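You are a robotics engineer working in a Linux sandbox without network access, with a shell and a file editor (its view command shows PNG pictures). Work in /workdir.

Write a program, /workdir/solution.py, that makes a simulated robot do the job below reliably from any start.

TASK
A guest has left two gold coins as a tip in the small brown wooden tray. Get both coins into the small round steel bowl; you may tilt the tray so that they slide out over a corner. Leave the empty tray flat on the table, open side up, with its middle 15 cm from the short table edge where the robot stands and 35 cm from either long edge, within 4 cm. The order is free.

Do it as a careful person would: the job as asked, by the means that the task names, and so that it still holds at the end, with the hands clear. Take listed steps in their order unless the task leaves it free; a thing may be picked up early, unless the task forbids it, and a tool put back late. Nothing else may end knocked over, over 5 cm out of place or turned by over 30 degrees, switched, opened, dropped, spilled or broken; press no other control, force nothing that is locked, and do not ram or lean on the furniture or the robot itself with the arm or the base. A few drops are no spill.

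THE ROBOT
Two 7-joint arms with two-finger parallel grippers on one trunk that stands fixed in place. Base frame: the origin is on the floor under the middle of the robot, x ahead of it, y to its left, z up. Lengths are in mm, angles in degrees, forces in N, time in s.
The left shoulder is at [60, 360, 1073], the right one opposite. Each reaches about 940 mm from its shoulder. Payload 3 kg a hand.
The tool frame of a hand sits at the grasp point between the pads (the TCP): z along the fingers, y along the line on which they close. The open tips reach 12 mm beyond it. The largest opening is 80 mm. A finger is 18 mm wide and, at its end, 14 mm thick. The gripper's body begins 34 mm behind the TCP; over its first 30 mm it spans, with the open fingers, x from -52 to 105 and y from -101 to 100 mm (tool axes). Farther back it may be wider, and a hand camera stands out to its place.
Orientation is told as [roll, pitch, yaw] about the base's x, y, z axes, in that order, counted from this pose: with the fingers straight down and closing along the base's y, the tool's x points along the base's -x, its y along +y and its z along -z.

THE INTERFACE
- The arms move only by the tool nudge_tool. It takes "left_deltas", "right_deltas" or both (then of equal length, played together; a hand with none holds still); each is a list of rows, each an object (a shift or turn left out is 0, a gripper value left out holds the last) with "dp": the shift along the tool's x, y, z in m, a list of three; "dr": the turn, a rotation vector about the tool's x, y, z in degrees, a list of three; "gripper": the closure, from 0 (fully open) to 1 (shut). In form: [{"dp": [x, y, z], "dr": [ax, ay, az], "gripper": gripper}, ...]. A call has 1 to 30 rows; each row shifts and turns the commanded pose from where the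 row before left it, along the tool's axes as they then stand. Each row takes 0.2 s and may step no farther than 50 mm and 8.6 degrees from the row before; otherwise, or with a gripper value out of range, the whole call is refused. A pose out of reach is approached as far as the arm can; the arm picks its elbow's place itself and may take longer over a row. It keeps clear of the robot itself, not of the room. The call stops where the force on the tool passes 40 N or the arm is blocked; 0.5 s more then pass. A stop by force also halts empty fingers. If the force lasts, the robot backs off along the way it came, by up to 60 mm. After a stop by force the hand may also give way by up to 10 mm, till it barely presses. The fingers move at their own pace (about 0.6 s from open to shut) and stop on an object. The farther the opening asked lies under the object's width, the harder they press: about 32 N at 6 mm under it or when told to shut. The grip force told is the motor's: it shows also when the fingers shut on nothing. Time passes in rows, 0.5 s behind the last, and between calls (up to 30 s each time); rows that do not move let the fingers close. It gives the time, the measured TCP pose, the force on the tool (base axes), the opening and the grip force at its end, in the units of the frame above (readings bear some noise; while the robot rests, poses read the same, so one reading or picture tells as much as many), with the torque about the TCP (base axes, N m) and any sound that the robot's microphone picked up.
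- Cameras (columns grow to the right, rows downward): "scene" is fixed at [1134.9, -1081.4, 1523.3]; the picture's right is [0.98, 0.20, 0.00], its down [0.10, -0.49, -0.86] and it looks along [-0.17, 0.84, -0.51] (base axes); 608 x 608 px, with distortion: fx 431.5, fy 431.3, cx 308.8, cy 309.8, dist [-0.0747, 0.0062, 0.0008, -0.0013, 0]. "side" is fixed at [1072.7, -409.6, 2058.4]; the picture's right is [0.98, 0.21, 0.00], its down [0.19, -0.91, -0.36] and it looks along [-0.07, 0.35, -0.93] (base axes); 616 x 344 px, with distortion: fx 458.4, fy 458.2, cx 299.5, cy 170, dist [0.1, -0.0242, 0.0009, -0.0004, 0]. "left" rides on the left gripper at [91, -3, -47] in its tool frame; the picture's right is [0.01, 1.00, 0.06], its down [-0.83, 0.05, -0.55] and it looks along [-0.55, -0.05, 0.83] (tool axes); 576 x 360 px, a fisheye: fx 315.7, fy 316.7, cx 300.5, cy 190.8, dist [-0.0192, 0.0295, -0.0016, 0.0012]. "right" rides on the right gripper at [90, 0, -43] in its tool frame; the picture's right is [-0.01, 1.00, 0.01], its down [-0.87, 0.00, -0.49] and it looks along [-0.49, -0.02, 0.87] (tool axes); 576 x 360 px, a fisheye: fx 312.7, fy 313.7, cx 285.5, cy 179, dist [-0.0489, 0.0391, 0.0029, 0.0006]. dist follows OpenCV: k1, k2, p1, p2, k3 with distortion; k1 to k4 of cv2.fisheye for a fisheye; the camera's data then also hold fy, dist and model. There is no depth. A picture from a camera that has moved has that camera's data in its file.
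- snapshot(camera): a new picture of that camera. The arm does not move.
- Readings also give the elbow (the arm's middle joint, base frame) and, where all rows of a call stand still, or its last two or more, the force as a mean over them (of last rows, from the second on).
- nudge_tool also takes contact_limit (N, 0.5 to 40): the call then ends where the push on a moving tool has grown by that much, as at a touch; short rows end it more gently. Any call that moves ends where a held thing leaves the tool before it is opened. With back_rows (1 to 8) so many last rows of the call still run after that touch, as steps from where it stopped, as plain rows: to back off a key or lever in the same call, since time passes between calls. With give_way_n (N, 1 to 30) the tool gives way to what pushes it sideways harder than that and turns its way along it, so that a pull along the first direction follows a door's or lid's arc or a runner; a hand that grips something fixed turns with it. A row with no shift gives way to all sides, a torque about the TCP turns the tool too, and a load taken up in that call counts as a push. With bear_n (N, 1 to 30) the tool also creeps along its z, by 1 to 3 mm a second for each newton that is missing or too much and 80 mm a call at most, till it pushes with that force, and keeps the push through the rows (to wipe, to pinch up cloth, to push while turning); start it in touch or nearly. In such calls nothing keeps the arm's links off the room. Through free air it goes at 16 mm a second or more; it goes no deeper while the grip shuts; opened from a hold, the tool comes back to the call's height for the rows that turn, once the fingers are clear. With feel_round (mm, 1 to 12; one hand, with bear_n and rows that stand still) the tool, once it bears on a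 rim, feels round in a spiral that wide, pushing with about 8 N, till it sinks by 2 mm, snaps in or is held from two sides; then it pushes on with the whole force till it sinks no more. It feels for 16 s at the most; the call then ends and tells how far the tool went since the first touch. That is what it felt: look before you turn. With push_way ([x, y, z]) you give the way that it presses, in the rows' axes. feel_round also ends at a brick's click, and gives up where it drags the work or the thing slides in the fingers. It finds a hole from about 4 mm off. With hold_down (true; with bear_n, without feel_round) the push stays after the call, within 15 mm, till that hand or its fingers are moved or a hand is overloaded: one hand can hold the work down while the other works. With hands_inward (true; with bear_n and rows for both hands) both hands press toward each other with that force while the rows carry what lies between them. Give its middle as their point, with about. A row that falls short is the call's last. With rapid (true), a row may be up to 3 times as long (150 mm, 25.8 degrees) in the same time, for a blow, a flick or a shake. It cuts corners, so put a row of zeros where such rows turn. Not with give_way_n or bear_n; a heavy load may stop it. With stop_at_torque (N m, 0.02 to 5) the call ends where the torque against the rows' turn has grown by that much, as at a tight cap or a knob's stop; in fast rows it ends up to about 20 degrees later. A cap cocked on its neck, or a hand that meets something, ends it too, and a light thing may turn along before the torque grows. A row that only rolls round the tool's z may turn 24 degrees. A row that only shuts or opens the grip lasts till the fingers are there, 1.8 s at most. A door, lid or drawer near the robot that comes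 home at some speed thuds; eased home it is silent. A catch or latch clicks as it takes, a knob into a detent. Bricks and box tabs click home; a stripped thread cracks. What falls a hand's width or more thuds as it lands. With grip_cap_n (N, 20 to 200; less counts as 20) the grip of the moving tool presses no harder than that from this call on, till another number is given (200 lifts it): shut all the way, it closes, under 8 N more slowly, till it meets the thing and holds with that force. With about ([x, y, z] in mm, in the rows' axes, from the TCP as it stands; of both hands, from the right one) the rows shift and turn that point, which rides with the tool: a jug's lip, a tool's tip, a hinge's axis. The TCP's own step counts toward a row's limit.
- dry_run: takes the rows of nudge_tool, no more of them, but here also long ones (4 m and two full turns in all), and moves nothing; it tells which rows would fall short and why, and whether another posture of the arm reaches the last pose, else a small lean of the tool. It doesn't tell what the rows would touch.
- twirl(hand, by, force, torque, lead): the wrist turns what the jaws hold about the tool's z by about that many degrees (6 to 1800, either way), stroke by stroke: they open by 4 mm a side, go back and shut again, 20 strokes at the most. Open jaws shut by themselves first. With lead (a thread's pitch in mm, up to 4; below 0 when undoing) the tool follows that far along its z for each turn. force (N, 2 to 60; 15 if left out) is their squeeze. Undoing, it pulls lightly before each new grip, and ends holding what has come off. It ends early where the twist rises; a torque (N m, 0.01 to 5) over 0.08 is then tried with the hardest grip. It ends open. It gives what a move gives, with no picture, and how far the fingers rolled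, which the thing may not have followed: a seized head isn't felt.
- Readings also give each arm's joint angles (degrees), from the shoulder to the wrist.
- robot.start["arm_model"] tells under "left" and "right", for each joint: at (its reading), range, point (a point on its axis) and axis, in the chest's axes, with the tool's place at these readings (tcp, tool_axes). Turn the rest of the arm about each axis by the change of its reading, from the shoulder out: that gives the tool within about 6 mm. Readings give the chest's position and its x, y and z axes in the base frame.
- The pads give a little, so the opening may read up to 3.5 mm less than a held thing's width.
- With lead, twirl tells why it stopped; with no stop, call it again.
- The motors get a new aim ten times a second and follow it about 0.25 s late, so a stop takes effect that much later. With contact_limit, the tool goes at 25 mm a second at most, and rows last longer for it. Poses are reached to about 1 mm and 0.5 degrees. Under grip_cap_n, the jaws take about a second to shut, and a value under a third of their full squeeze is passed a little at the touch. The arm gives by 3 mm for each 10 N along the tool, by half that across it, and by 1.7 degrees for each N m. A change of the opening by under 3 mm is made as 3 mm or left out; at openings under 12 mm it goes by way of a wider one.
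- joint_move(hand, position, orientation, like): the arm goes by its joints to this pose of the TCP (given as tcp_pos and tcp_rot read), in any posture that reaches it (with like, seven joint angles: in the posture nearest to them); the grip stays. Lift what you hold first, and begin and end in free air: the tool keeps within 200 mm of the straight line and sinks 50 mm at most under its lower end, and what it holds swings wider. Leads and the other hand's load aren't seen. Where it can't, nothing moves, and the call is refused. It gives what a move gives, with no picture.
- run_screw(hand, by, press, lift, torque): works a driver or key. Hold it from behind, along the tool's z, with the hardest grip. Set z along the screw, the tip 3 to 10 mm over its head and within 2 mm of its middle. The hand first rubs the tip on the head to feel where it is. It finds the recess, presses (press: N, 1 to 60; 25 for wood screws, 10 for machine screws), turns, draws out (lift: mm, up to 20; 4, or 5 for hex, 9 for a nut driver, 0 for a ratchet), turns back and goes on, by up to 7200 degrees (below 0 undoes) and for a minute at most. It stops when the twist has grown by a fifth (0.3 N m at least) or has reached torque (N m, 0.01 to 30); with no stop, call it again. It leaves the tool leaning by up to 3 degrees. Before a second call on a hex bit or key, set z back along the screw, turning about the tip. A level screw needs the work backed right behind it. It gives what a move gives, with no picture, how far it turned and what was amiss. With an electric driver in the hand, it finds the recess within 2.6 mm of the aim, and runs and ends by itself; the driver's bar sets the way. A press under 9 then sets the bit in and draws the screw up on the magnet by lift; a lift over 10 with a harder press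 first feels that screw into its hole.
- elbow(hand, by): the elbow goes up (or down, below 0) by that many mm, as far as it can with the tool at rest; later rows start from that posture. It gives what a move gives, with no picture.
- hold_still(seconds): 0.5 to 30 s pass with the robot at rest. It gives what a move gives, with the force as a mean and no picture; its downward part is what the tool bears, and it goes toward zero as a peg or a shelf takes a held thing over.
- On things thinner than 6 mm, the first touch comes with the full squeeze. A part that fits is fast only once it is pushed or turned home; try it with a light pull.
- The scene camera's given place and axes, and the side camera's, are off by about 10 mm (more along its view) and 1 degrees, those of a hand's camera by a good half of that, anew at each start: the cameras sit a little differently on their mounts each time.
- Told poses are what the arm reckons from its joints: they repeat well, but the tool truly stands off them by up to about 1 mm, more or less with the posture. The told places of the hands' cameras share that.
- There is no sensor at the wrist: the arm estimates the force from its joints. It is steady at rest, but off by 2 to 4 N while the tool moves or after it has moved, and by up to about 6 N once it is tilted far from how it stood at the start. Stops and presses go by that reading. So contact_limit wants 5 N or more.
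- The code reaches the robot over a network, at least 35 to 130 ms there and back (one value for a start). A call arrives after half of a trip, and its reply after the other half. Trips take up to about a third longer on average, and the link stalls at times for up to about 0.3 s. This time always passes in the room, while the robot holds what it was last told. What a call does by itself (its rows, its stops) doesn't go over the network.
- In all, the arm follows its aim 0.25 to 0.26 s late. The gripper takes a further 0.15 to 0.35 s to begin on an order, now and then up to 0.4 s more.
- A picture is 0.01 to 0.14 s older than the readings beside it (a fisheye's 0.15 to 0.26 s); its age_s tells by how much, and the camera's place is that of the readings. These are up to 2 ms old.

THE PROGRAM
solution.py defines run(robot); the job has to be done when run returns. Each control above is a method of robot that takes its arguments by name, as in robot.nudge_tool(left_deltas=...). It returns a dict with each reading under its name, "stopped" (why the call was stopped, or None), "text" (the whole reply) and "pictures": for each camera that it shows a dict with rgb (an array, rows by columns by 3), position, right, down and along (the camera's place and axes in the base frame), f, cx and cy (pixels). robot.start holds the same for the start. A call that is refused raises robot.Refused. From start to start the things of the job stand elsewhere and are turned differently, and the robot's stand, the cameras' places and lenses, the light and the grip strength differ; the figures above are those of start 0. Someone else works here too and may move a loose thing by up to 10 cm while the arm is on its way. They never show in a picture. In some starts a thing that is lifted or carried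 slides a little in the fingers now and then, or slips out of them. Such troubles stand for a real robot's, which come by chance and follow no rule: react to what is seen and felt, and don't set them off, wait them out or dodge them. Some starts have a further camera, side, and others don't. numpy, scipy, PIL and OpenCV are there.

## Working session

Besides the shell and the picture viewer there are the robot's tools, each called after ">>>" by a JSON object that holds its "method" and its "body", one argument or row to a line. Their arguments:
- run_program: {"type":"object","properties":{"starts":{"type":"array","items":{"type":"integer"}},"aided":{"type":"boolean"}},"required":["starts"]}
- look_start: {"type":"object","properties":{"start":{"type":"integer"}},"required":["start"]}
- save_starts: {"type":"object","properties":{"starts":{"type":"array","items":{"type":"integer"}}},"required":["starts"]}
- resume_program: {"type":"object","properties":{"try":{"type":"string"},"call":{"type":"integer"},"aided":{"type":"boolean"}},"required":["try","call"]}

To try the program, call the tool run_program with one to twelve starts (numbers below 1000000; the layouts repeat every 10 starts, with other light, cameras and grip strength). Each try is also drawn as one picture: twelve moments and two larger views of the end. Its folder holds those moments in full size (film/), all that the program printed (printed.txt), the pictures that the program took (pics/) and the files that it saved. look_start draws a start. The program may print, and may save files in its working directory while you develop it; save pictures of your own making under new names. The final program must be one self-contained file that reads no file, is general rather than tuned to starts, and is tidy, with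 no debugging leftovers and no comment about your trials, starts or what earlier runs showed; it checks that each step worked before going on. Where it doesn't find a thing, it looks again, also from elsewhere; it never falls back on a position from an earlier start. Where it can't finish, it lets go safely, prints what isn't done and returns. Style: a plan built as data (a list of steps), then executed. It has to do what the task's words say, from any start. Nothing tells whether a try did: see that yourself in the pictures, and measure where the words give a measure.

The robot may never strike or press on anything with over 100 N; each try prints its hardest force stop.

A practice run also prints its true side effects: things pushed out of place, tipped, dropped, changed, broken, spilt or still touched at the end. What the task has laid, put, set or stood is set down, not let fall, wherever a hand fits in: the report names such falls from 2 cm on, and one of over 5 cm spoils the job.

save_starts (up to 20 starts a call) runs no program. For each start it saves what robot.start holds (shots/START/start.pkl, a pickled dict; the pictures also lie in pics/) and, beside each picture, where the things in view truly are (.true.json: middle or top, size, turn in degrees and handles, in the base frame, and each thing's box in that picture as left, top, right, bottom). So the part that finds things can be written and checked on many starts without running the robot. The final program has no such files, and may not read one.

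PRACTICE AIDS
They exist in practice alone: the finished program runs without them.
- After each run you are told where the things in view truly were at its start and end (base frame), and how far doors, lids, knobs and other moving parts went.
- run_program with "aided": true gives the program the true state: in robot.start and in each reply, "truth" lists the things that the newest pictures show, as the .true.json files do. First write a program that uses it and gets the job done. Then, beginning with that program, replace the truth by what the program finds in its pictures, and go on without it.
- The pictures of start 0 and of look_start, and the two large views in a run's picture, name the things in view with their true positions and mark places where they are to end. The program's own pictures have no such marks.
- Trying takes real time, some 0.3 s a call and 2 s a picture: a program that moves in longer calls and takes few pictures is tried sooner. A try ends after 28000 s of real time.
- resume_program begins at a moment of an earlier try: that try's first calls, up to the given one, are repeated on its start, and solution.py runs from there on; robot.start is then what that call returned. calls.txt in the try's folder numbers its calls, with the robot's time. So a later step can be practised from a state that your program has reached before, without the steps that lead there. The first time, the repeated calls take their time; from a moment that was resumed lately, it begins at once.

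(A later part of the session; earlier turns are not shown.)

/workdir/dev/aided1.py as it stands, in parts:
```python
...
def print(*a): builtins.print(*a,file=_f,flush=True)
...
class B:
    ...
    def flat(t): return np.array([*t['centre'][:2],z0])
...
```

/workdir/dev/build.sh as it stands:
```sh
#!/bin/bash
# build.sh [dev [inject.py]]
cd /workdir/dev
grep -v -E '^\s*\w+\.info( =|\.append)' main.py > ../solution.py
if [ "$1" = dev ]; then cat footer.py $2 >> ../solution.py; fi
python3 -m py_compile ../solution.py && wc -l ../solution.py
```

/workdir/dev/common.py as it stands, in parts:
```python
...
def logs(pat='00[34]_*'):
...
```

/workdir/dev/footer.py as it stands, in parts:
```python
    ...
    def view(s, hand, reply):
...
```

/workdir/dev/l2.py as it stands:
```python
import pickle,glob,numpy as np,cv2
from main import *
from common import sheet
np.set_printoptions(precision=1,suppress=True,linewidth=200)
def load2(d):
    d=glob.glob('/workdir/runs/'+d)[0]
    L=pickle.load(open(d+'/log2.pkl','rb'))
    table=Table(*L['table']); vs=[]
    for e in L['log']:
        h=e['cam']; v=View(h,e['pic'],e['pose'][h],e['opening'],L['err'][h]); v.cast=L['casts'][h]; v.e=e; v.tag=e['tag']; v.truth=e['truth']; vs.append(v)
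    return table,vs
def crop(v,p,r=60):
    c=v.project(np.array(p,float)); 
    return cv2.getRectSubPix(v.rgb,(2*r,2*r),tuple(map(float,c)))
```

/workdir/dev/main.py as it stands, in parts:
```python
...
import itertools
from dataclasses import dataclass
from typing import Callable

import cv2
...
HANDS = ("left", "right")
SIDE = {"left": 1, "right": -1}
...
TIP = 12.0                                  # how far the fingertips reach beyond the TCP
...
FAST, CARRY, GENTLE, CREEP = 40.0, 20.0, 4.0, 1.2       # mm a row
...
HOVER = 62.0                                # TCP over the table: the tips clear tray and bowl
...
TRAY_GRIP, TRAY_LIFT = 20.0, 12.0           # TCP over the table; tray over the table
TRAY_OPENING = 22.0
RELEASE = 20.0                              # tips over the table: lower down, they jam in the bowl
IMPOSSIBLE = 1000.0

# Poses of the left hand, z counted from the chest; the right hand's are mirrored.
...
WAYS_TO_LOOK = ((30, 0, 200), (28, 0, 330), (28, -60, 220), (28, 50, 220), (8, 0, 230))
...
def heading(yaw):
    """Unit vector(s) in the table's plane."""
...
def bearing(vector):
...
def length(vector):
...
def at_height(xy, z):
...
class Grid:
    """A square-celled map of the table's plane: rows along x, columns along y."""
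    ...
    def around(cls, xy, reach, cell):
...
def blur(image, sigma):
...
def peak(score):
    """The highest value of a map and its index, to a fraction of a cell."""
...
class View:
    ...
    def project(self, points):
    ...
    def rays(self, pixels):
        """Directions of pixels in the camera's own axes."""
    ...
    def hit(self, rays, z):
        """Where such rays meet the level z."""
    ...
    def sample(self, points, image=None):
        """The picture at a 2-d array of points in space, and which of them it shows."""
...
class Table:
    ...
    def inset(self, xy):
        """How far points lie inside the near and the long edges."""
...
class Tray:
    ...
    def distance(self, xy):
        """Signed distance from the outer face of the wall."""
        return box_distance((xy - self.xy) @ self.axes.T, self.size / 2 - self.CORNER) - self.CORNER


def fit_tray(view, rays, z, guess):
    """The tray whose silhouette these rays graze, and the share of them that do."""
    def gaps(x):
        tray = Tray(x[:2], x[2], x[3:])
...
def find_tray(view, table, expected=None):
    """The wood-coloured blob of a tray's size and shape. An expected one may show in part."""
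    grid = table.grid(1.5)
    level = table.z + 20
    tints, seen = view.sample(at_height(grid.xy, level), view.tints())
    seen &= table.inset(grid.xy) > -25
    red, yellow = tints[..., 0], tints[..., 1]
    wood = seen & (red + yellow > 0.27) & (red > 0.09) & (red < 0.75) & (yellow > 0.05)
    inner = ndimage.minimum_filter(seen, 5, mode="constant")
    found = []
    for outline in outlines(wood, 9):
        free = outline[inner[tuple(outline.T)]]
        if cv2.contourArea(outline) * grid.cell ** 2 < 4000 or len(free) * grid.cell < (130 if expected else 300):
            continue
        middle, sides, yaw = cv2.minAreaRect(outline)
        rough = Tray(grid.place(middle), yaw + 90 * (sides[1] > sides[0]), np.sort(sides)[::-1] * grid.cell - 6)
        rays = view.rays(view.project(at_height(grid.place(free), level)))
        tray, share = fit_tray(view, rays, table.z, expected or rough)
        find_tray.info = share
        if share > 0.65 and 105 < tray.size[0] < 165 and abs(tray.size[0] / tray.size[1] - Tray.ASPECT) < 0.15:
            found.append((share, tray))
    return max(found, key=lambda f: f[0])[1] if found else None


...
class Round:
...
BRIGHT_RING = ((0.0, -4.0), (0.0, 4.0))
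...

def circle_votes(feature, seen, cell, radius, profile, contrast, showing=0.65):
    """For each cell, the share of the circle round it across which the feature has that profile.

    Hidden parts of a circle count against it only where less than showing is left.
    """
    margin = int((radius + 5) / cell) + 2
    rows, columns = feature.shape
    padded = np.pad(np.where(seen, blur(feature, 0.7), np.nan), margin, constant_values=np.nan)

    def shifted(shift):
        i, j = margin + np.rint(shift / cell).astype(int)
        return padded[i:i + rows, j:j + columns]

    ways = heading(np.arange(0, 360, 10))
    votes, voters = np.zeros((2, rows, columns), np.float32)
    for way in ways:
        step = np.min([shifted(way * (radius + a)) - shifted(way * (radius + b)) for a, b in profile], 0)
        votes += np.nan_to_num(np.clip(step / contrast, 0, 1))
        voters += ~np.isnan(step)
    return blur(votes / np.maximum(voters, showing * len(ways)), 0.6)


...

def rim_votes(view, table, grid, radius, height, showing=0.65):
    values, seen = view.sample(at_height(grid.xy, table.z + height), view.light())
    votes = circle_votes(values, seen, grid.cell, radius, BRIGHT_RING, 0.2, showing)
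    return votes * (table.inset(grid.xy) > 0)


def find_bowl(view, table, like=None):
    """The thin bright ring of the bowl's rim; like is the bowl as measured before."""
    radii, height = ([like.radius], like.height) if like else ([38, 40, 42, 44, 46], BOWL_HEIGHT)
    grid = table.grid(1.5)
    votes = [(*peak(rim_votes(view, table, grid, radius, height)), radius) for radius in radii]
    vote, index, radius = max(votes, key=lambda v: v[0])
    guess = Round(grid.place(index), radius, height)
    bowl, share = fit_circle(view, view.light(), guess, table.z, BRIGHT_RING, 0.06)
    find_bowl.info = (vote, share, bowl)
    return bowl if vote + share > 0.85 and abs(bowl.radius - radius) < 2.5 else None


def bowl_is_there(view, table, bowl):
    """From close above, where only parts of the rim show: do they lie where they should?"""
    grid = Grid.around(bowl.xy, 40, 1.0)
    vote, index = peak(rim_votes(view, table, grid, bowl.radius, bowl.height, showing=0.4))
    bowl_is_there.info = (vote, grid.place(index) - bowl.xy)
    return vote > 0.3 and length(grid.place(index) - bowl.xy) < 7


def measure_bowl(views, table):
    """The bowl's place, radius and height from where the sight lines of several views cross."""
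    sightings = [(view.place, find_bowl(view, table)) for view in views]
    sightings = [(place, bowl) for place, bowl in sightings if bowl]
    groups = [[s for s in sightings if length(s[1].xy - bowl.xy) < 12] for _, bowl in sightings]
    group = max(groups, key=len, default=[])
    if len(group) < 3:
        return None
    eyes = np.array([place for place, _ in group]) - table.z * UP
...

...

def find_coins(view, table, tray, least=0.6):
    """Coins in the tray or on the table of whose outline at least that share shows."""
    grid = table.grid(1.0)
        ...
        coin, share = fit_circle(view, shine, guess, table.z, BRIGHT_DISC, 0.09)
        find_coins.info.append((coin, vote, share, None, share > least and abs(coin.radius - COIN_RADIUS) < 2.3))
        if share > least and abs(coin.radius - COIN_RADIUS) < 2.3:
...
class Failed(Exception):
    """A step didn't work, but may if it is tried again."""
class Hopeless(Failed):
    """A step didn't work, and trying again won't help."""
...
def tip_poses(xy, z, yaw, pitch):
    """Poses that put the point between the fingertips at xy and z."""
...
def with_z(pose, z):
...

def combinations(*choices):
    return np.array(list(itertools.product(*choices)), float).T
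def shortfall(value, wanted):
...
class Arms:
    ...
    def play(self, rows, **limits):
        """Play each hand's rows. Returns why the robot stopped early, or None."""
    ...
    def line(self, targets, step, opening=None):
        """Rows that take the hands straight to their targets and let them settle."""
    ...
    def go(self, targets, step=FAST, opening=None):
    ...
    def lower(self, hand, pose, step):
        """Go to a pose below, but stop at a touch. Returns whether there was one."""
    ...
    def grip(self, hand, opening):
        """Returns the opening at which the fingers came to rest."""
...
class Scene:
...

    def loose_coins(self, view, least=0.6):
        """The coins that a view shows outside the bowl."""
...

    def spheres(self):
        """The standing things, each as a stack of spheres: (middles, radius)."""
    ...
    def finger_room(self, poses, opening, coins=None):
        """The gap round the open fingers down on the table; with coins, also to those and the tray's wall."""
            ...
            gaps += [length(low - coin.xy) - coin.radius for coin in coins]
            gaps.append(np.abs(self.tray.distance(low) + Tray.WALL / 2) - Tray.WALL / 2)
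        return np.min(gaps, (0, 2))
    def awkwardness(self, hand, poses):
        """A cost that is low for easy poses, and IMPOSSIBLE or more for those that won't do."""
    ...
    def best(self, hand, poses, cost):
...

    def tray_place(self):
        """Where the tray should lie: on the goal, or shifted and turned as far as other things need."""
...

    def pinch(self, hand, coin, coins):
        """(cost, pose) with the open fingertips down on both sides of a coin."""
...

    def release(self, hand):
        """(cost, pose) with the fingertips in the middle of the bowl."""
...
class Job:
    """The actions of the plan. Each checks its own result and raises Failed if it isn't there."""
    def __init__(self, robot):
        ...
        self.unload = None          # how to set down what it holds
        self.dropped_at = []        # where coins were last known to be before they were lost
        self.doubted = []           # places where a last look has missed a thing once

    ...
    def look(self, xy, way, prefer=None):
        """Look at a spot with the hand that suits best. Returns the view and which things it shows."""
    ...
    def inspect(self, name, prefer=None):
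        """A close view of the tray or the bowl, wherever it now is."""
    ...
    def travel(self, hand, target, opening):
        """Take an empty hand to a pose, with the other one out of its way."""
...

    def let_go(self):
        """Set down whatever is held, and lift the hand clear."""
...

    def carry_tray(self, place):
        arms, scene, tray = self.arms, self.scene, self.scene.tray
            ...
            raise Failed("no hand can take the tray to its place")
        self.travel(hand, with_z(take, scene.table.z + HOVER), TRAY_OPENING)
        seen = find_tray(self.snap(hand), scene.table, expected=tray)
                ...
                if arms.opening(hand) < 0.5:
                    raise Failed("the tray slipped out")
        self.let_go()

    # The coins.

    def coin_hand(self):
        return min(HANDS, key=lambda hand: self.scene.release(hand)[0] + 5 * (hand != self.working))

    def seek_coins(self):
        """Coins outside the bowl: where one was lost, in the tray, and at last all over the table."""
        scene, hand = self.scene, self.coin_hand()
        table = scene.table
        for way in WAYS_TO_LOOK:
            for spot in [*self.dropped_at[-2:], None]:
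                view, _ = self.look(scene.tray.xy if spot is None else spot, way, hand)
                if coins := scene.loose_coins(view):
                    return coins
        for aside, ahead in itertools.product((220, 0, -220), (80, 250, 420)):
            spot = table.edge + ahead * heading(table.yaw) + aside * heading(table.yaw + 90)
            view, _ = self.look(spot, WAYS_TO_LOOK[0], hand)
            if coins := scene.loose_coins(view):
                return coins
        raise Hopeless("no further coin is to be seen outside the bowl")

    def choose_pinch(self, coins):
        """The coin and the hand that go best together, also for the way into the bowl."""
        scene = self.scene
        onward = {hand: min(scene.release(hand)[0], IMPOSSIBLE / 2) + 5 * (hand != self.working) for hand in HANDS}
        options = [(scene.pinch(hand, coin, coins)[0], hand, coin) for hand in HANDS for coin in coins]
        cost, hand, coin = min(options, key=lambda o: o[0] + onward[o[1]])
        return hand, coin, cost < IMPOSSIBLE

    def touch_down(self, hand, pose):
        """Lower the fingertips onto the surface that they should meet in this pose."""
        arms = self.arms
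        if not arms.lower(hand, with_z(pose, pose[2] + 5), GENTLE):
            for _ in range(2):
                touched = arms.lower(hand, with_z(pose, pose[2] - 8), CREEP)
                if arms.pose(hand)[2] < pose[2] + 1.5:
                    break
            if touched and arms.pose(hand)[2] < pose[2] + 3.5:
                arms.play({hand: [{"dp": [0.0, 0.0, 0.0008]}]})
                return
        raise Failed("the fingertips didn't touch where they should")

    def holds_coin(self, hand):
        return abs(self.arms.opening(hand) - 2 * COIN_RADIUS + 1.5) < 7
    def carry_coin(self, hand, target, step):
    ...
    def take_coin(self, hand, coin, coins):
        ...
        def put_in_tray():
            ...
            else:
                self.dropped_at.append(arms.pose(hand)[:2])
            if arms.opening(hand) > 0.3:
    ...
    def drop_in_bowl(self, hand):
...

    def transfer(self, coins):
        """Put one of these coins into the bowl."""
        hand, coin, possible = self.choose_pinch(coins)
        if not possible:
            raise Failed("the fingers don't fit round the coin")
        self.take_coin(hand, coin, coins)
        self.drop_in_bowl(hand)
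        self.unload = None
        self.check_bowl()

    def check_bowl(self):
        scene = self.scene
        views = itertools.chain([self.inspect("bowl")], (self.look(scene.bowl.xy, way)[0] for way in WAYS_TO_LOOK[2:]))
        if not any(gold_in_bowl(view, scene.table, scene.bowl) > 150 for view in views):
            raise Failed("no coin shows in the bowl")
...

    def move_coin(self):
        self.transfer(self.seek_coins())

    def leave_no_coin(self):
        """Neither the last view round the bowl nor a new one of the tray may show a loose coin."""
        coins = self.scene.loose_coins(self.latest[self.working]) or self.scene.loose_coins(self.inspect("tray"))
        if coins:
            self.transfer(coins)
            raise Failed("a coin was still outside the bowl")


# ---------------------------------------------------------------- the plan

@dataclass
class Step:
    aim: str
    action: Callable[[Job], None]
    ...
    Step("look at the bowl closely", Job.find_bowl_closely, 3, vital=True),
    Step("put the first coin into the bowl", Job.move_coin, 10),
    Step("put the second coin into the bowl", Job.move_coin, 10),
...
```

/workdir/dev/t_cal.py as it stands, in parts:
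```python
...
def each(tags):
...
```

View /workdir/dev/m.png

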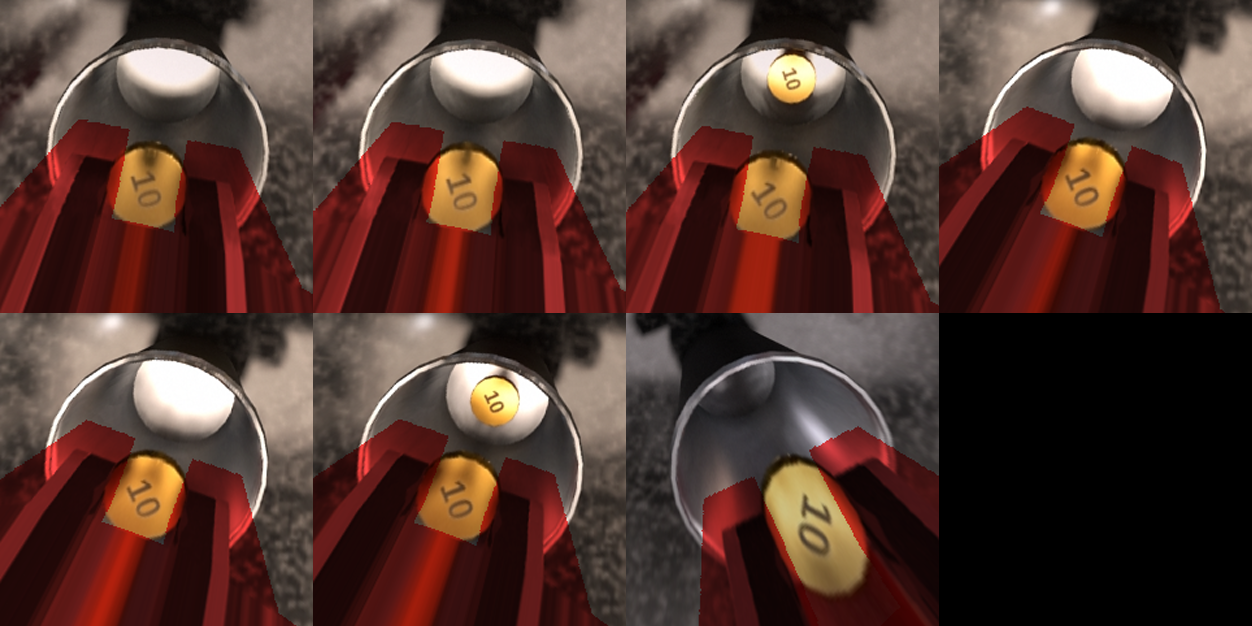

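```bash
cd /workdir/dev && cat t_cal.py | head -40; cat > t_hov.py <<'E'
from l2 import *
import t_cal
def rim_match(view, table, bowl, offs):
    grid = Grid.around(bowl.xy, 110, 1.0)
    light, seen = view.sample(at_height(grid.xy, table.z + bowl.height), view.light())
    gx, gy = np.gradient(blur(light, 0.6))
    slope = (gx + 1j * gy) ** 2
    edges = ndimage.gaussian_filter(slope, 1.5) / (ndimage.gaussian_filter(np.abs(slope), 1.5) + 0.01)
    out=[]
    for o in offs:
        radial = (grid.xy - bowl.xy-o) @ [1, 1j]
        rim = seen & (np.abs(np.abs(radial) - bowl.radius) < 1.5)
        out.append(np.sum((edges * np.exp(-2j * np.angle(radial))).real[rim]) / max(rim.sum(), 250))
    return np.array(out)
g=Grid((-40,-40),(40,40),2.0); offs=g.xy.reshape(-1,2)
def test(name,v,t,b):
    s=rim_match(v,t,b,offs); d=length(offs)
    print(name,'at0 %.2f best %.2f'%(s[d==0][0],s.max()),offs[s.argmax()],' >8 %.2f >12 %.2f >20 %.2f'%tuple(s[d>k].max() for k in (8,12,20)))
for d in ('005_start2','005_start4','005_start9'):
    t,vs=load2(d)
    b=measure_bowl(vs[:10],t)
    for i,v in enumerate(vs):
        if 'drop_in_bowl' in v.tag: test(d,v,t,b)
        elif i>10 and 'look' in v.tag: b=find_bowl(v,t,b) or b
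E
python3 t_hov.py; python3 -c "
from common import *
for n,l in logs('004_*'):
    print(n,[e['tag'] for e in l] if isinstance(l,list) else l.keys()); break"
```

```text
from common import *
from p1_geom import *
import time
np.set_printoptions(precision=1,suppress=True,linewidth=200)
W={'survey':80,'start':80,'tray_high':30,'tray_hover':30,'tray_held':4,'tray_after':24,'coin_high':42,'coin_hover':42,'coin_held':25,'bowl_hover':25,'watch':80,'bowl_after_low':31,'bowl_after':60,'end':80}
def mk(e,err=None): return View(e['cam'],e['pic'],e['pose'][e['cam']],e.get('opening') or W[e['tag']],np.zeros(6) if err is None else err[e['cam']])
if __name__=='__main__':
  out={}
  for n,L in logs():
    V=[mk(e) for e in L if e['cam'] in HANDS and e['tag'] in ('start','survey')]
    t=time.time(); r=calibrate(V,750.)
    out[n]=r
    print(n,'%.1fs'%(time.time()-t),calibrate.info[:2],'%.2f'%calibrate.info[2],'dz %.1f'%(r[0]-L[-1]['truth']['first aisle table'][0]['top'][2]),r[1]['left'],r[1]['right'])
  pickle.dump(out,open('cal.pkl','wb'))
def each(tags):
    import p2_find
    cal=pickle.load(open('cal.pkl','rb')); P={n:(t,c) for n,t,c in pickle.load(open('prep.pkl','rb'))}
    for n,L in logs():
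        if n=='004_start2': L=L[:22]
        for e in L:
            if e['cam'] in HANDS and e['tag'] in tags:
                v=mk(e,cal[n][1]); v.cast=P[n][1][v.hand]; yield n,e['truth'],v,p2_find.Table(*P[n][0])
005_start2 at0 0.78 best 0.78 [0. 0.]  >8 0.40 >12 0.26 >20 0.21
005_start2 at0 0.79 best 0.79 [0. 0.]  >8 0.38 >12 0.25 >20 0.21
005_start2 at0 0.75 best 0.76 [-2.  0.]  >8 0.39 >12 0.25 >20 0.20
005_start4 at0 0.78 best 0.78 [0. 0.]  >8 0.35 >12 0.21 >20 0.21
005_start4 at0 0.76 best 0.76 [-2.  0.]  >8 0.37 >12 0.21 >20 0.21
005_start4 at0 0.78 best 0.78 [0. 0.]  >8 0.33 >12 0.20 >20 0.20
005_start9 at0 0.68 best 0.70 [-2.  0.]  >8 0.40 >12 0.26 >20 0.18
004_start0 ['start', 'start', 'start', 'start', 'survey', 'survey', 'survey', 'survey', 'survey', 'survey', 'survey', 'survey', 'tray_high', 'tray_hover', 'tray_held', 'tray_held', 'tray_after', 'coin_high', 'coin_hover', 'coin_held', 'bowl_hover', 'watch', 'bowl_after_low', 'bowl_after', 'coin_high', 'coin_hover', 'coin_held', 'bowl_hover', 'watch', 'bowl_after_low', 'bowl_after', 'end', 'end']
```

```bash
cd /workdir/dev && cat >> t_hov.py <<'E'
for n,th,v,t in t_cal.each(['bowl_hover']):
    b=Round(np.array(th['small steel bowl'][0]['centre'][:2]),42,37)
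    v.light=lambda v=v: np.log(v.rgb.mean(-1)+10)
    test(n,v,t,b)
E
python3 t_hov.py | tail -n +8
```

```text
003_start1 at0 0.77 best 0.77 [0. 0.]  >8 0.32 >12 0.23 >20 0.16
003_start1 at0 0.76 best 0.76 [0. 0.]  >8 0.35 >12 0.19 >20 0.17
003_start6 at0 0.70 best 0.71 [0. 2.]  >8 0.32 >12 0.24 >20 0.20
003_start6 at0 0.70 best 0.72 [-2.  2.]  >8 0.33 >12 0.25 >20 0.22
003_start9 at0 0.63 best 0.66 [0. 2.]  >8 0.36 >12 0.22 >20 0.16
003_start9 at0 0.69 best 0.69 [0. 0.]  >8 0.32 >12 0.23 >20 0.20
004_start0 at0 0.75 best 0.77 [2. 0.]  >8 0.29 >12 0.21 >20 0.20
004_start0 at0 0.75 best 0.75 [0. 0.]  >8 0.33 >12 0.22 >20 0.19
004_start11 at0 0.73 best 0.73 [0. 0.]  >8 0.34 >12 0.22 >20 0.15
004_start11 at0 0.73 best 0.73 [0. 0.]  >8 0.33 >12 0.21 >20 0.16
004_start13 at0 0.74 best 0.74 [0. 0.]  >8 0.29 >12 0.29 >20 0.18
004_start13 at0 0.73 best 0.73 [0. 0.]  >8 0.31 >12 0.31 >20 0.18
004_start19 at0 0.60 best 0.60 [0. 0.]  >8 0.32 >12 0.23 >20 0.14
004_start19 at0 0.61 best 0.61 [0. 0.]  >8 0.29 >12 0.20 >20 0.12
004_start2 at0 0.80 best 0.80 [0. 0.]  >8 0.32 >12 0.25 >20 0.20
004_start3 at0 0.76 best 0.77 [2. 0.]  >8 0.33 >12 0.23 >20 0.16
004_start3 at0 0.74 best 0.74 [0. 0.]  >8 0.35 >12 0.25 >20 0.16
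004_start4 at0 0.81 best 0.81 [0. 0.]  >8 0.30 >12 0.20 >20 0.20
004_start4 at0 0.81 best 0.81 [0. 0.]  >8 0.33 >12 0.19 >20 0.19
004_start5 at0 0.81 best 0.81 [0. 0.]  >8 0.40 >12 0.22 >20 0.22
004_start5 at0 0.78 best 0.78 [0. 0.]  >8 0.38 >12 0.22 >20 0.22
004_start7 at0 0.77 best 0.77 [2. 0.]  >8 0.33 >12 0.22 >20 0.20
004_start7 at0 0.76 best 0.77 [2. 0.]  >8 0.31 >12 0.25 >20 0.18
004_start8 at0 0.70 best 0.77 [2. 2.]  >8 0.39 >12 0.21 >20 0.19
004_start8 at0 0.65 best 0.77 [2. 2.]  >8 0.49 >12 0.25 >20 0.17
```

```bash
cd /workdir/dev && cp main.py main_v1.py && cat > edit1.py <<'E'
s=open('main.py').read()
def rep(a,b):
    global s
    assert s.count(a)==1,(s.count(a),a)
    s=s.replace(a,b)
def between(a,b,new):
    global s
    i=s.index(a); j=s.index(b,i)
    s=s[:i]+new+s[j:]

rep('''def circle_votes(feature, seen, cell, radius, profile, contrast, showing=0.65):''','''def circle_votes(feature, seen, cell, radius, profile, contrast):''')
rep('''    Hidden parts of a circle count against it only where less than showing is left.
''','''    Up to about a third of a circle may be hidden without counting against it.
''')
rep('showing * len(ways)','0.65 * len(ways)')
between('def rim_votes(','def find_bowl(','')
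rep('''    votes = [(*peak(rim_votes(view, table, grid, radius, height)), radius) for radius in radii]
''','''    light, seen = view.sample(at_height(grid.xy, table.z + height), view.light())
    on_table = table.inset(grid.xy) > 0
    votes = [(*peak(on_table * circle_votes(light, seen, grid.cell, r, BRIGHT_RING, 0.2)), r) for r in radii]
''')
between('def bowl_is_there(','def measure_bowl(','''def bowl_is_there(view, table, bowl):
    """From close above, where only half of the rim shows: do the picture's edges run along it?"""
    grid = Grid.around(bowl.xy, bowl.radius + 10, 1.0)
    light, seen = view.sample(at_height(grid.xy, table.z + bowl.height), view.light())
    slope = (np.dstack(np.gradient(blur(light, 0.6))) @ [1, 1j]) ** 2       # squared, it has no sign
    edges = ndimage.gaussian_filter(slope, 1.5) / (ndimage.gaussian_filter(np.abs(slope), 1.5) + 0.01)
    radial = (grid.xy - bowl.xy) @ [1, 1j]
    rim = seen & (np.abs(np.abs(radial) - bowl.radius) < 1.5)
    agreement = (edges * np.exp(-2j * np.angle(radial))).real
    return agreement[rim].sum() > 0.42 * max(rim.sum(), 250)


''')

rep('''TRAY_OPENING = 22.0
''','''TRAY_OPENING = 22.0
TRAY_TILT = 23.0                            # enough for a coin to slide
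BOWL_SHIFT = 20.0                           # enough for a coin that leans on the bowl to fall flat
''')
rep('''def combinations(*choices):''','''def shifted_by(poses, xy):
    return poses + np.asarray(xy) @ np.eye(2, 5)


def combinations(*choices):''')
rep('''self.size / 2 - self.CORNER) - self.CORNER
''','''self.size / 2 - self.CORNER) - self.CORNER

    def wall_gap(self, xy):
        """Distance from the wall, inside or outside."""
        return np.abs(self.distance(xy) + self.WALL / 2) - self.WALL / 2
''')
rep('''gaps.append(np.abs(self.tray.distance(low) + Tray.WALL / 2) - Tray.WALL / 2)''','''gaps.append(self.tray.wall_gap(low))''')
rep('''def find_coins(view, table, tray, least=0.6):
    """Coins in the tray or on the table of whose outline at least that share shows."""''','''def find_coins(view, table, tray):
    """Golden discs of a coin's size in the tray or on the table."""''')
s=s.replace('share > least','share > 0.6')
between('    def loose_coins(','    def spheres(','''    def loose_coins(self, view):
        """The coins that a view shows lying flat: neither in the bowl nor on or against the tray's wall."""
        def lies_flat(coin):
            ray = view.rays(view.project(at_height(coin.xy, self.table.z + coin.height)))
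            at_rim, at_wall = (view.hit(ray, self.table.z + thing.height)[0] for thing in (self.bowl, self.tray))
            return (length(at_rim - self.bowl.xy) > self.bowl.radius
                    and self.tray.wall_gap(at_wall) > 7 and self.tray.wall_gap(coin.xy) > 8)

        return [coin for coin in find_coins(view, self.table, self.tray) if lies_flat(coin)]

''')
between('    def tray_place(','    def pinch(','''    def tray_room(self, tray):
        return min(tray.distance(thing.xy) - thing.radius for thing in [self.bowl, *self.standing])

    def tray_place(self):
        """Where the tray should lie: on the goal, or shifted and turned as far as other things need."""
        shift, way, turn = combinations((0, 8, 16, 24, 31), range(0, 360, 20), range(-90, 91, 10))
        trays = [Tray(self.goal + s * heading(w), self.tray.yaw + t, self.tray.size) for s, w, t in zip(shift, way, turn)]
        room = np.array([self.tray_room(tray) for tray in trays])
        k = np.argmin(0.04 * shift ** 2 + 0.1 * np.abs(turn) + shortfall(room, 18) + 20 * shortfall(room, 3))
        if room[k] < -3:
            raise Failed("something stands where the tray should lie")
        return trays[k]

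    def tray_grip(self, hand, place, raised):
        """(cost, poses): to take the tray by a wall, to lay it at place, and to tilt its raised side up."""
        tray = self.tray
        wall, side, shift, flip = combinations((0, 1), (-1, 1), (0, -0.25, 0.25, -0.5, 0.5), (-180, 0, 180))
        spots = np.where(wall[:, None], np.column_stack([shift, side]), np.column_stack([side, shift]))
        spots = spots * (tray.size - Tray.WALL) / 2
        stages = [tip_poses(t.xy + spots @ t.axes, self.table.z + TRAY_GRIP - TIP,
                            t.yaw + 90 * (1 - wall) + flip, np.zeros(len(wall))) for t in (tray, place)]
        cost = 8 * (1 - wall) + 20 * np.abs(shift) + 0.01 * -SIDE[hand] * stages[0][:, 1]
        if raised is not None:
            ahead = np.rint(heading(stages[1][:, 3]) @ raised)
            lift = 8 + tray.size[0] / 2 * (1 + np.abs(shift)) * np.sin(np.radians(TRAY_TILT))
            stages.append(stages[1] + np.outer(lift, [0, 0, 1, 0, 0]) - np.outer(ahead, [0, 0, 0, 0, TRAY_TILT]))
            cost += IMPOSSIBLE * (ahead == 0)
        for poses in stages:
            room = self.finger_room(poses, TRAY_OPENING)
            cost += self.awkwardness(hand, poses) + shortfall(room, 20) + IMPOSSIBLE * (room < 2)
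        return cost.min(), [poses[cost.argmin()] for poses in stages]

''')
rep('''    def release(self, hand):''','''    def drag(self, hand, coin, coins):
        """(cost, poses): the shut fingertips on a coin's face, and where they leave it fit for a pinch."""
        others = [c for c in coins if c is not coin]

        def free(xy):
            gaps = [length(xy - thing.xy) - thing.radius for thing in [self.bowl, *self.standing, *others]]
            return np.min([*gaps, self.tray.wall_gap(xy), self.table.inset(xy) - 30], 0)

        yaw, pitch, offset = combinations(np.arange(-150, 151, 10), (0, -15), (0, 6, 12))
        options = [(IMPOSSIBLE, None)]
        for way, far in itertools.product(heading(np.arange(0, 360, 30)), (18, 36)):
            path = np.linspace(coin.xy, coin.xy + far * way, 10)
            if free(path).min() > min(free(coin.xy), coin.radius + 2) - 0.1:
                spots = coin.xy + offset[:, None] * way + heading(yaw) * 8 * (pitch < 0)[:, None]
                poses = tip_poses(spots, self.table.z + coin.height, yaw, pitch)
                ends = shifted_by(poses, far * way)
                room = np.minimum(self.finger_room(poses, 0, []), self.finger_room(ends, 0, []))
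                cost, pose = self.best(hand, poses, offset + 6 * shortfall(room, 5) + IMPOSSIBLE * (room < 0.5)
                                       + self.awkwardness(hand, ends))
                cost += self.pinch(hand, Round(path[-1], coin.radius, coin.height), others)[0]
                options.append((cost, [pose, shifted_by(pose, far * way)]))
        return min(options, key=lambda option: option[0])

    def bowl_push(self, hand, away_from):
        """(cost, pose) from which the fingers, going ahead, push the bowl's rim away from a spot."""
        turn, pitch = combinations(range(-45, 46, 15), (0, -10, -20))
        yaw = bearing(self.bowl.xy - away_from) + turn
        poses = tip_poses(self.bowl.xy - (self.bowl.radius + 15) * heading(yaw),
                          self.table.z + self.bowl.height - 8, yaw, pitch)
        ends = self.bowl.xy + BOWL_SHIFT * heading(yaw)
        gaps = [self.tray.distance(ends)] + [length(ends - thing.xy) - thing.radius for thing in self.standing]
        cost = self.awkwardness(hand, shifted_by(poses, (BOWL_SHIFT + 8) * heading(yaw)))
        return self.best(hand, poses, cost + np.abs(turn) + IMPOSSIBLE * (np.min(gaps, 0) < self.bowl.radius + 3))

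    def release(self, hand):''')

rep('''        self.dropped_at = []        # where coins were last known to be before they were lost
''','''        self.lost_at = []           # where the hand was when it lost a coin
        self.remedies = []          # what may bring a lost coin to lie flat, the likeliest first
        self.misses = 0             # pinches that have failed in a row
        self.bowl_shifted = 0.0
''')
rep('''    def let_go(self):''','''    def better_hand(self, choice, trouble):
        """The hand for which a choice of the scene costs less, and what was chosen for it."""
        (cost, chosen), hand = min(((choice(hand), hand) for hand in HANDS), key=lambda option: option[0][0])
        if cost >= IMPOSSIBLE:
            raise Failed(trouble)
        return hand, chosen

    def let_go(self):''')
between('    def carry_tray(','        self.travel(hand, with_z(take','''    def carry_tray(self, place, raised=None):
        arms, scene, tray = self.arms, self.scene, self.scene.tray
        hand, (take, leave, *tilts) = self.better_hand(lambda h: scene.tray_grip(h, place, raised),
                                                       "no hand can take the tray where it should go")
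''')
rep('''                    raise Failed("the tray slipped out")
        self.let_go()
''','''                    raise Failed("the tray slipped out")
        for pose in tilts:
            level = arms.pose(hand)
            arms.go({hand: pose}, GENTLE)
            arms.play({hand: [{}] * 5})
            arms.go({hand: level}, GENTLE)
        self.let_go()

    # Coins that have slipped out.

    def note_loss(self, source, spot):
        """A coin was lost between these places. It may have come to rest on or against a wall there."""
        tray, bowl = self.scene.tray, self.scene.bowl
        crossing = min(np.linspace(source, spot, 50), key=tray.wall_gap)
        local = tray.axes @ (crossing - tray.xy)
        sides = (tray.axes * np.copysign(1, local)[:, None])[np.argsort(tray.size / 2 - np.abs(local))]
        remedies = [partial(self.tilt_tray, side) for side in (*sides, sides[0])]
        at_bowl = length(spot - bowl.xy) < bowl.radius
        remedies.insert(0 if at_bowl else 2, partial(self.shift_bowl, source))
        self.remedies = remedies + self.remedies
        self.lost_at.insert(0, spot)

    def tilt_tray(self, side):
        """Draw that side of the tray back and raise it: a coin on or against its wall falls flat."""
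        scene = self.scene
        self.inspect("tray")
        back = Tray(scene.tray.xy - 45 * side, scene.tray.yaw, scene.tray.size)
        fits = scene.tray_room(back) > 8 and scene.table.inset(back.xy) > 90
        self.carry_tray(back if fits else scene.tray, raised=side)

    def shift_bowl(self, away_from):
        """Push the bowl a little: a coin that leans on it falls flat."""
        arms, scene = self.arms, self.scene
        if self.bowl_shifted > BOWL_SHIFT:
            return
        self.inspect("bowl")
        hand, pose = self.better_hand(lambda h: scene.bowl_push(h, away_from), "the bowl can't be shifted")
        self.travel(hand, with_z(pose, scene.table.z + HOVER), 30)
        if arms.lower(hand, pose, GENTLE):
            raise Failed("the fingers met something beside the bowl")
        self.bowl_shifted += BOWL_SHIFT
        for far in (BOWL_SHIFT + 8, BOWL_SHIFT):
            arms.go({hand: shifted_by(pose, far * heading(pose[3]))}, GENTLE)
''')
between('    def seek_coins(','    def choose_pinch(','''    def look_for_coins(self, spots, ways):
        for way, spot in itertools.product(ways, spots):
            if coins := self.scene.loose_coins(self.look(spot, way, self.coin_hand())[0]):
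                return coins
        return []

    def seek_coins(self):
        """Coins outside the bowl: where one was lost and in the tray, then all over the table."""
        def nearby():
            return self.look_for_coins([*self.lost_at[:2], self.scene.tray.xy], WAYS_TO_LOOK)

        coins = [] if self.misses >= 3 and self.remedies else nearby()
        while self.remedies and not coins:
            self.misses = 0
            self.remedies.pop(0)()
            self.inspect("tray")
            coins = nearby()
        table = self.scene.table
        spots = table.edge + combinations((220, 0, -220), (80, 250, 420)).T @ heading([table.yaw + 90, table.yaw])
        return coins or self.look_for_coins(spots, WAYS_TO_LOOK[:1])

''')
rep('''                arms.play({hand: [{"dp": [0.0, 0.0, 0.0008]}]})
                return
''','''                arms.play({hand: [{"dp": [0.0, 0.0, 0.0008]}]})
                return
''')
rep('''    def holds_coin(self, hand):''','''    def drag_coin(self, coin, coins):
        arms, scene = self.arms, self.scene
        hand, (pose, end) = self.better_hand(lambda h: scene.drag(h, coin, coins), "no hand can get at the coin")
        self.travel(hand, with_z(pose, scene.table.z + HOVER), 0)
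        self.touch_down(hand, pose)
        arms.play(arms.line({hand: with_z(end, arms.pose(hand)[2])}, 2 * CREEP), bear_n=4)

    def holds_coin(self, hand):''')
rep('''                self.dropped_at.append(arms.pose(hand)[:2])''','''                self.note_loss(coin.xy, arms.pose(hand)[:2])''')
between('    def transfer(','    def check_bowl(','''    def transfer(self, coins):
        """Put one of these coins into the bowl."""
        hand, coin, possible = self.choose_pinch(coins)
        self.misses += 1
        if not possible or self.misses % 5 == 0:
            self.drag_coin(coin, coins)
            raise Failed("the coin had to be dragged into the open first")
        self.take_coin(hand, coin, coins)
        self.misses = 0
        self.drop_in_bowl(hand)
        self.unload = None
        self.check_bowl()

''')
between('    def move_coin(','# ---------------------------------------------------------------- the plan','''    def move_coin(self):
        bowl = self.scene.bowl
        if coins := self.seek_coins():
            self.transfer(coins)
        elif any(length(spot - bowl.xy) < bowl.radius for spot in self.lost_at):
            self.check_bowl()                   # it slipped out over the bowl and lies nowhere else
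        else:
            raise Hopeless("no further coin is to be seen outside the bowl")

    def leave_no_coin(self):
        if coins := self.look_for_coins([self.scene.bowl.xy, self.scene.tray.xy], WAYS_TO_LOOK[:1]):
            self.transfer(coins)
            raise Failed("a coin was still outside the bowl")


''')
s=s.replace('Job.move_coin, 10','Job.move_coin, 14')
rep('from dataclasses import dataclass\n','from dataclasses import dataclass\nfrom functools import partial\n')
open('main.py','w').write(s)
E
python3 edit1.py && cat > inj_slip.py <<'E'

def inject(P, th):
    drop = Job.drop_in_bowl; st = {'n': 0}
    def faulty(job, hand):
        arms, scene = job.arms, job.scene
        rng = st.setdefault('rng', np.random.default_rng(int(abs(scene.tray.xy[0]) * 1000)))
        st['n'] += 1
        if st['n'] > 4 or rng.random() < 0.25: return drop(job, hand)
        pose = arms.pose(hand); rel = scene.release(hand)[1]; rel[2] = pose[2] + abs(rel[4]) * 0.25
        path = np.linspace(pose, rel, 600)
        if rng.random() < 0.65 and scene.tray.distance(pose[:2]) < 0:
            off = rng.uniform(-15, 11); kind = 'wall'
            q = path[np.argmin(np.abs(scene.tray.distance(path[:, :2]) - off))]
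        else:
            off = rng.uniform(-6, 10); kind = 'rim'
            q = path[np.argmin(np.abs(length(path[:, :2] - scene.bowl.xy) - scene.bowl.radius - off))]
        job.carry_coin(hand, q, CARRY)
        arms.grip(hand, 60)
        q2 = path[np.argmin(np.abs(length(path[:, :2] - rel[:2]) - length(q[:2] - rel[:2]) + 30))]
        arms.go({hand: q2}, CARRY); arms.grip(hand, 0)
        c = min(th['coin'], key=lambda c: length(c['centre'][:2] - q[:2])); p = np.array(c['centre'][:2])
        raise Failed('%s %.0f -> tray d %.0f bowl d %.0f z %.0f tilt %.0f' % (kind, off, scene.tray.distance(p), length(p - scene.bowl.xy), c['centre'][2] - scene.table.z, c['tilt']))
    Job.drop_in_bowl = faulty
    for name in ('tilt_tray', 'shift_bowl'):
        def wrap(job, a, f=getattr(Job, name), name=name):
            print('  ', name, a); f(job, a)
        setattr(Job, name, wrap)
E
./build.sh dev inj_slip.py
```

```text
1425 ../solution.py
```

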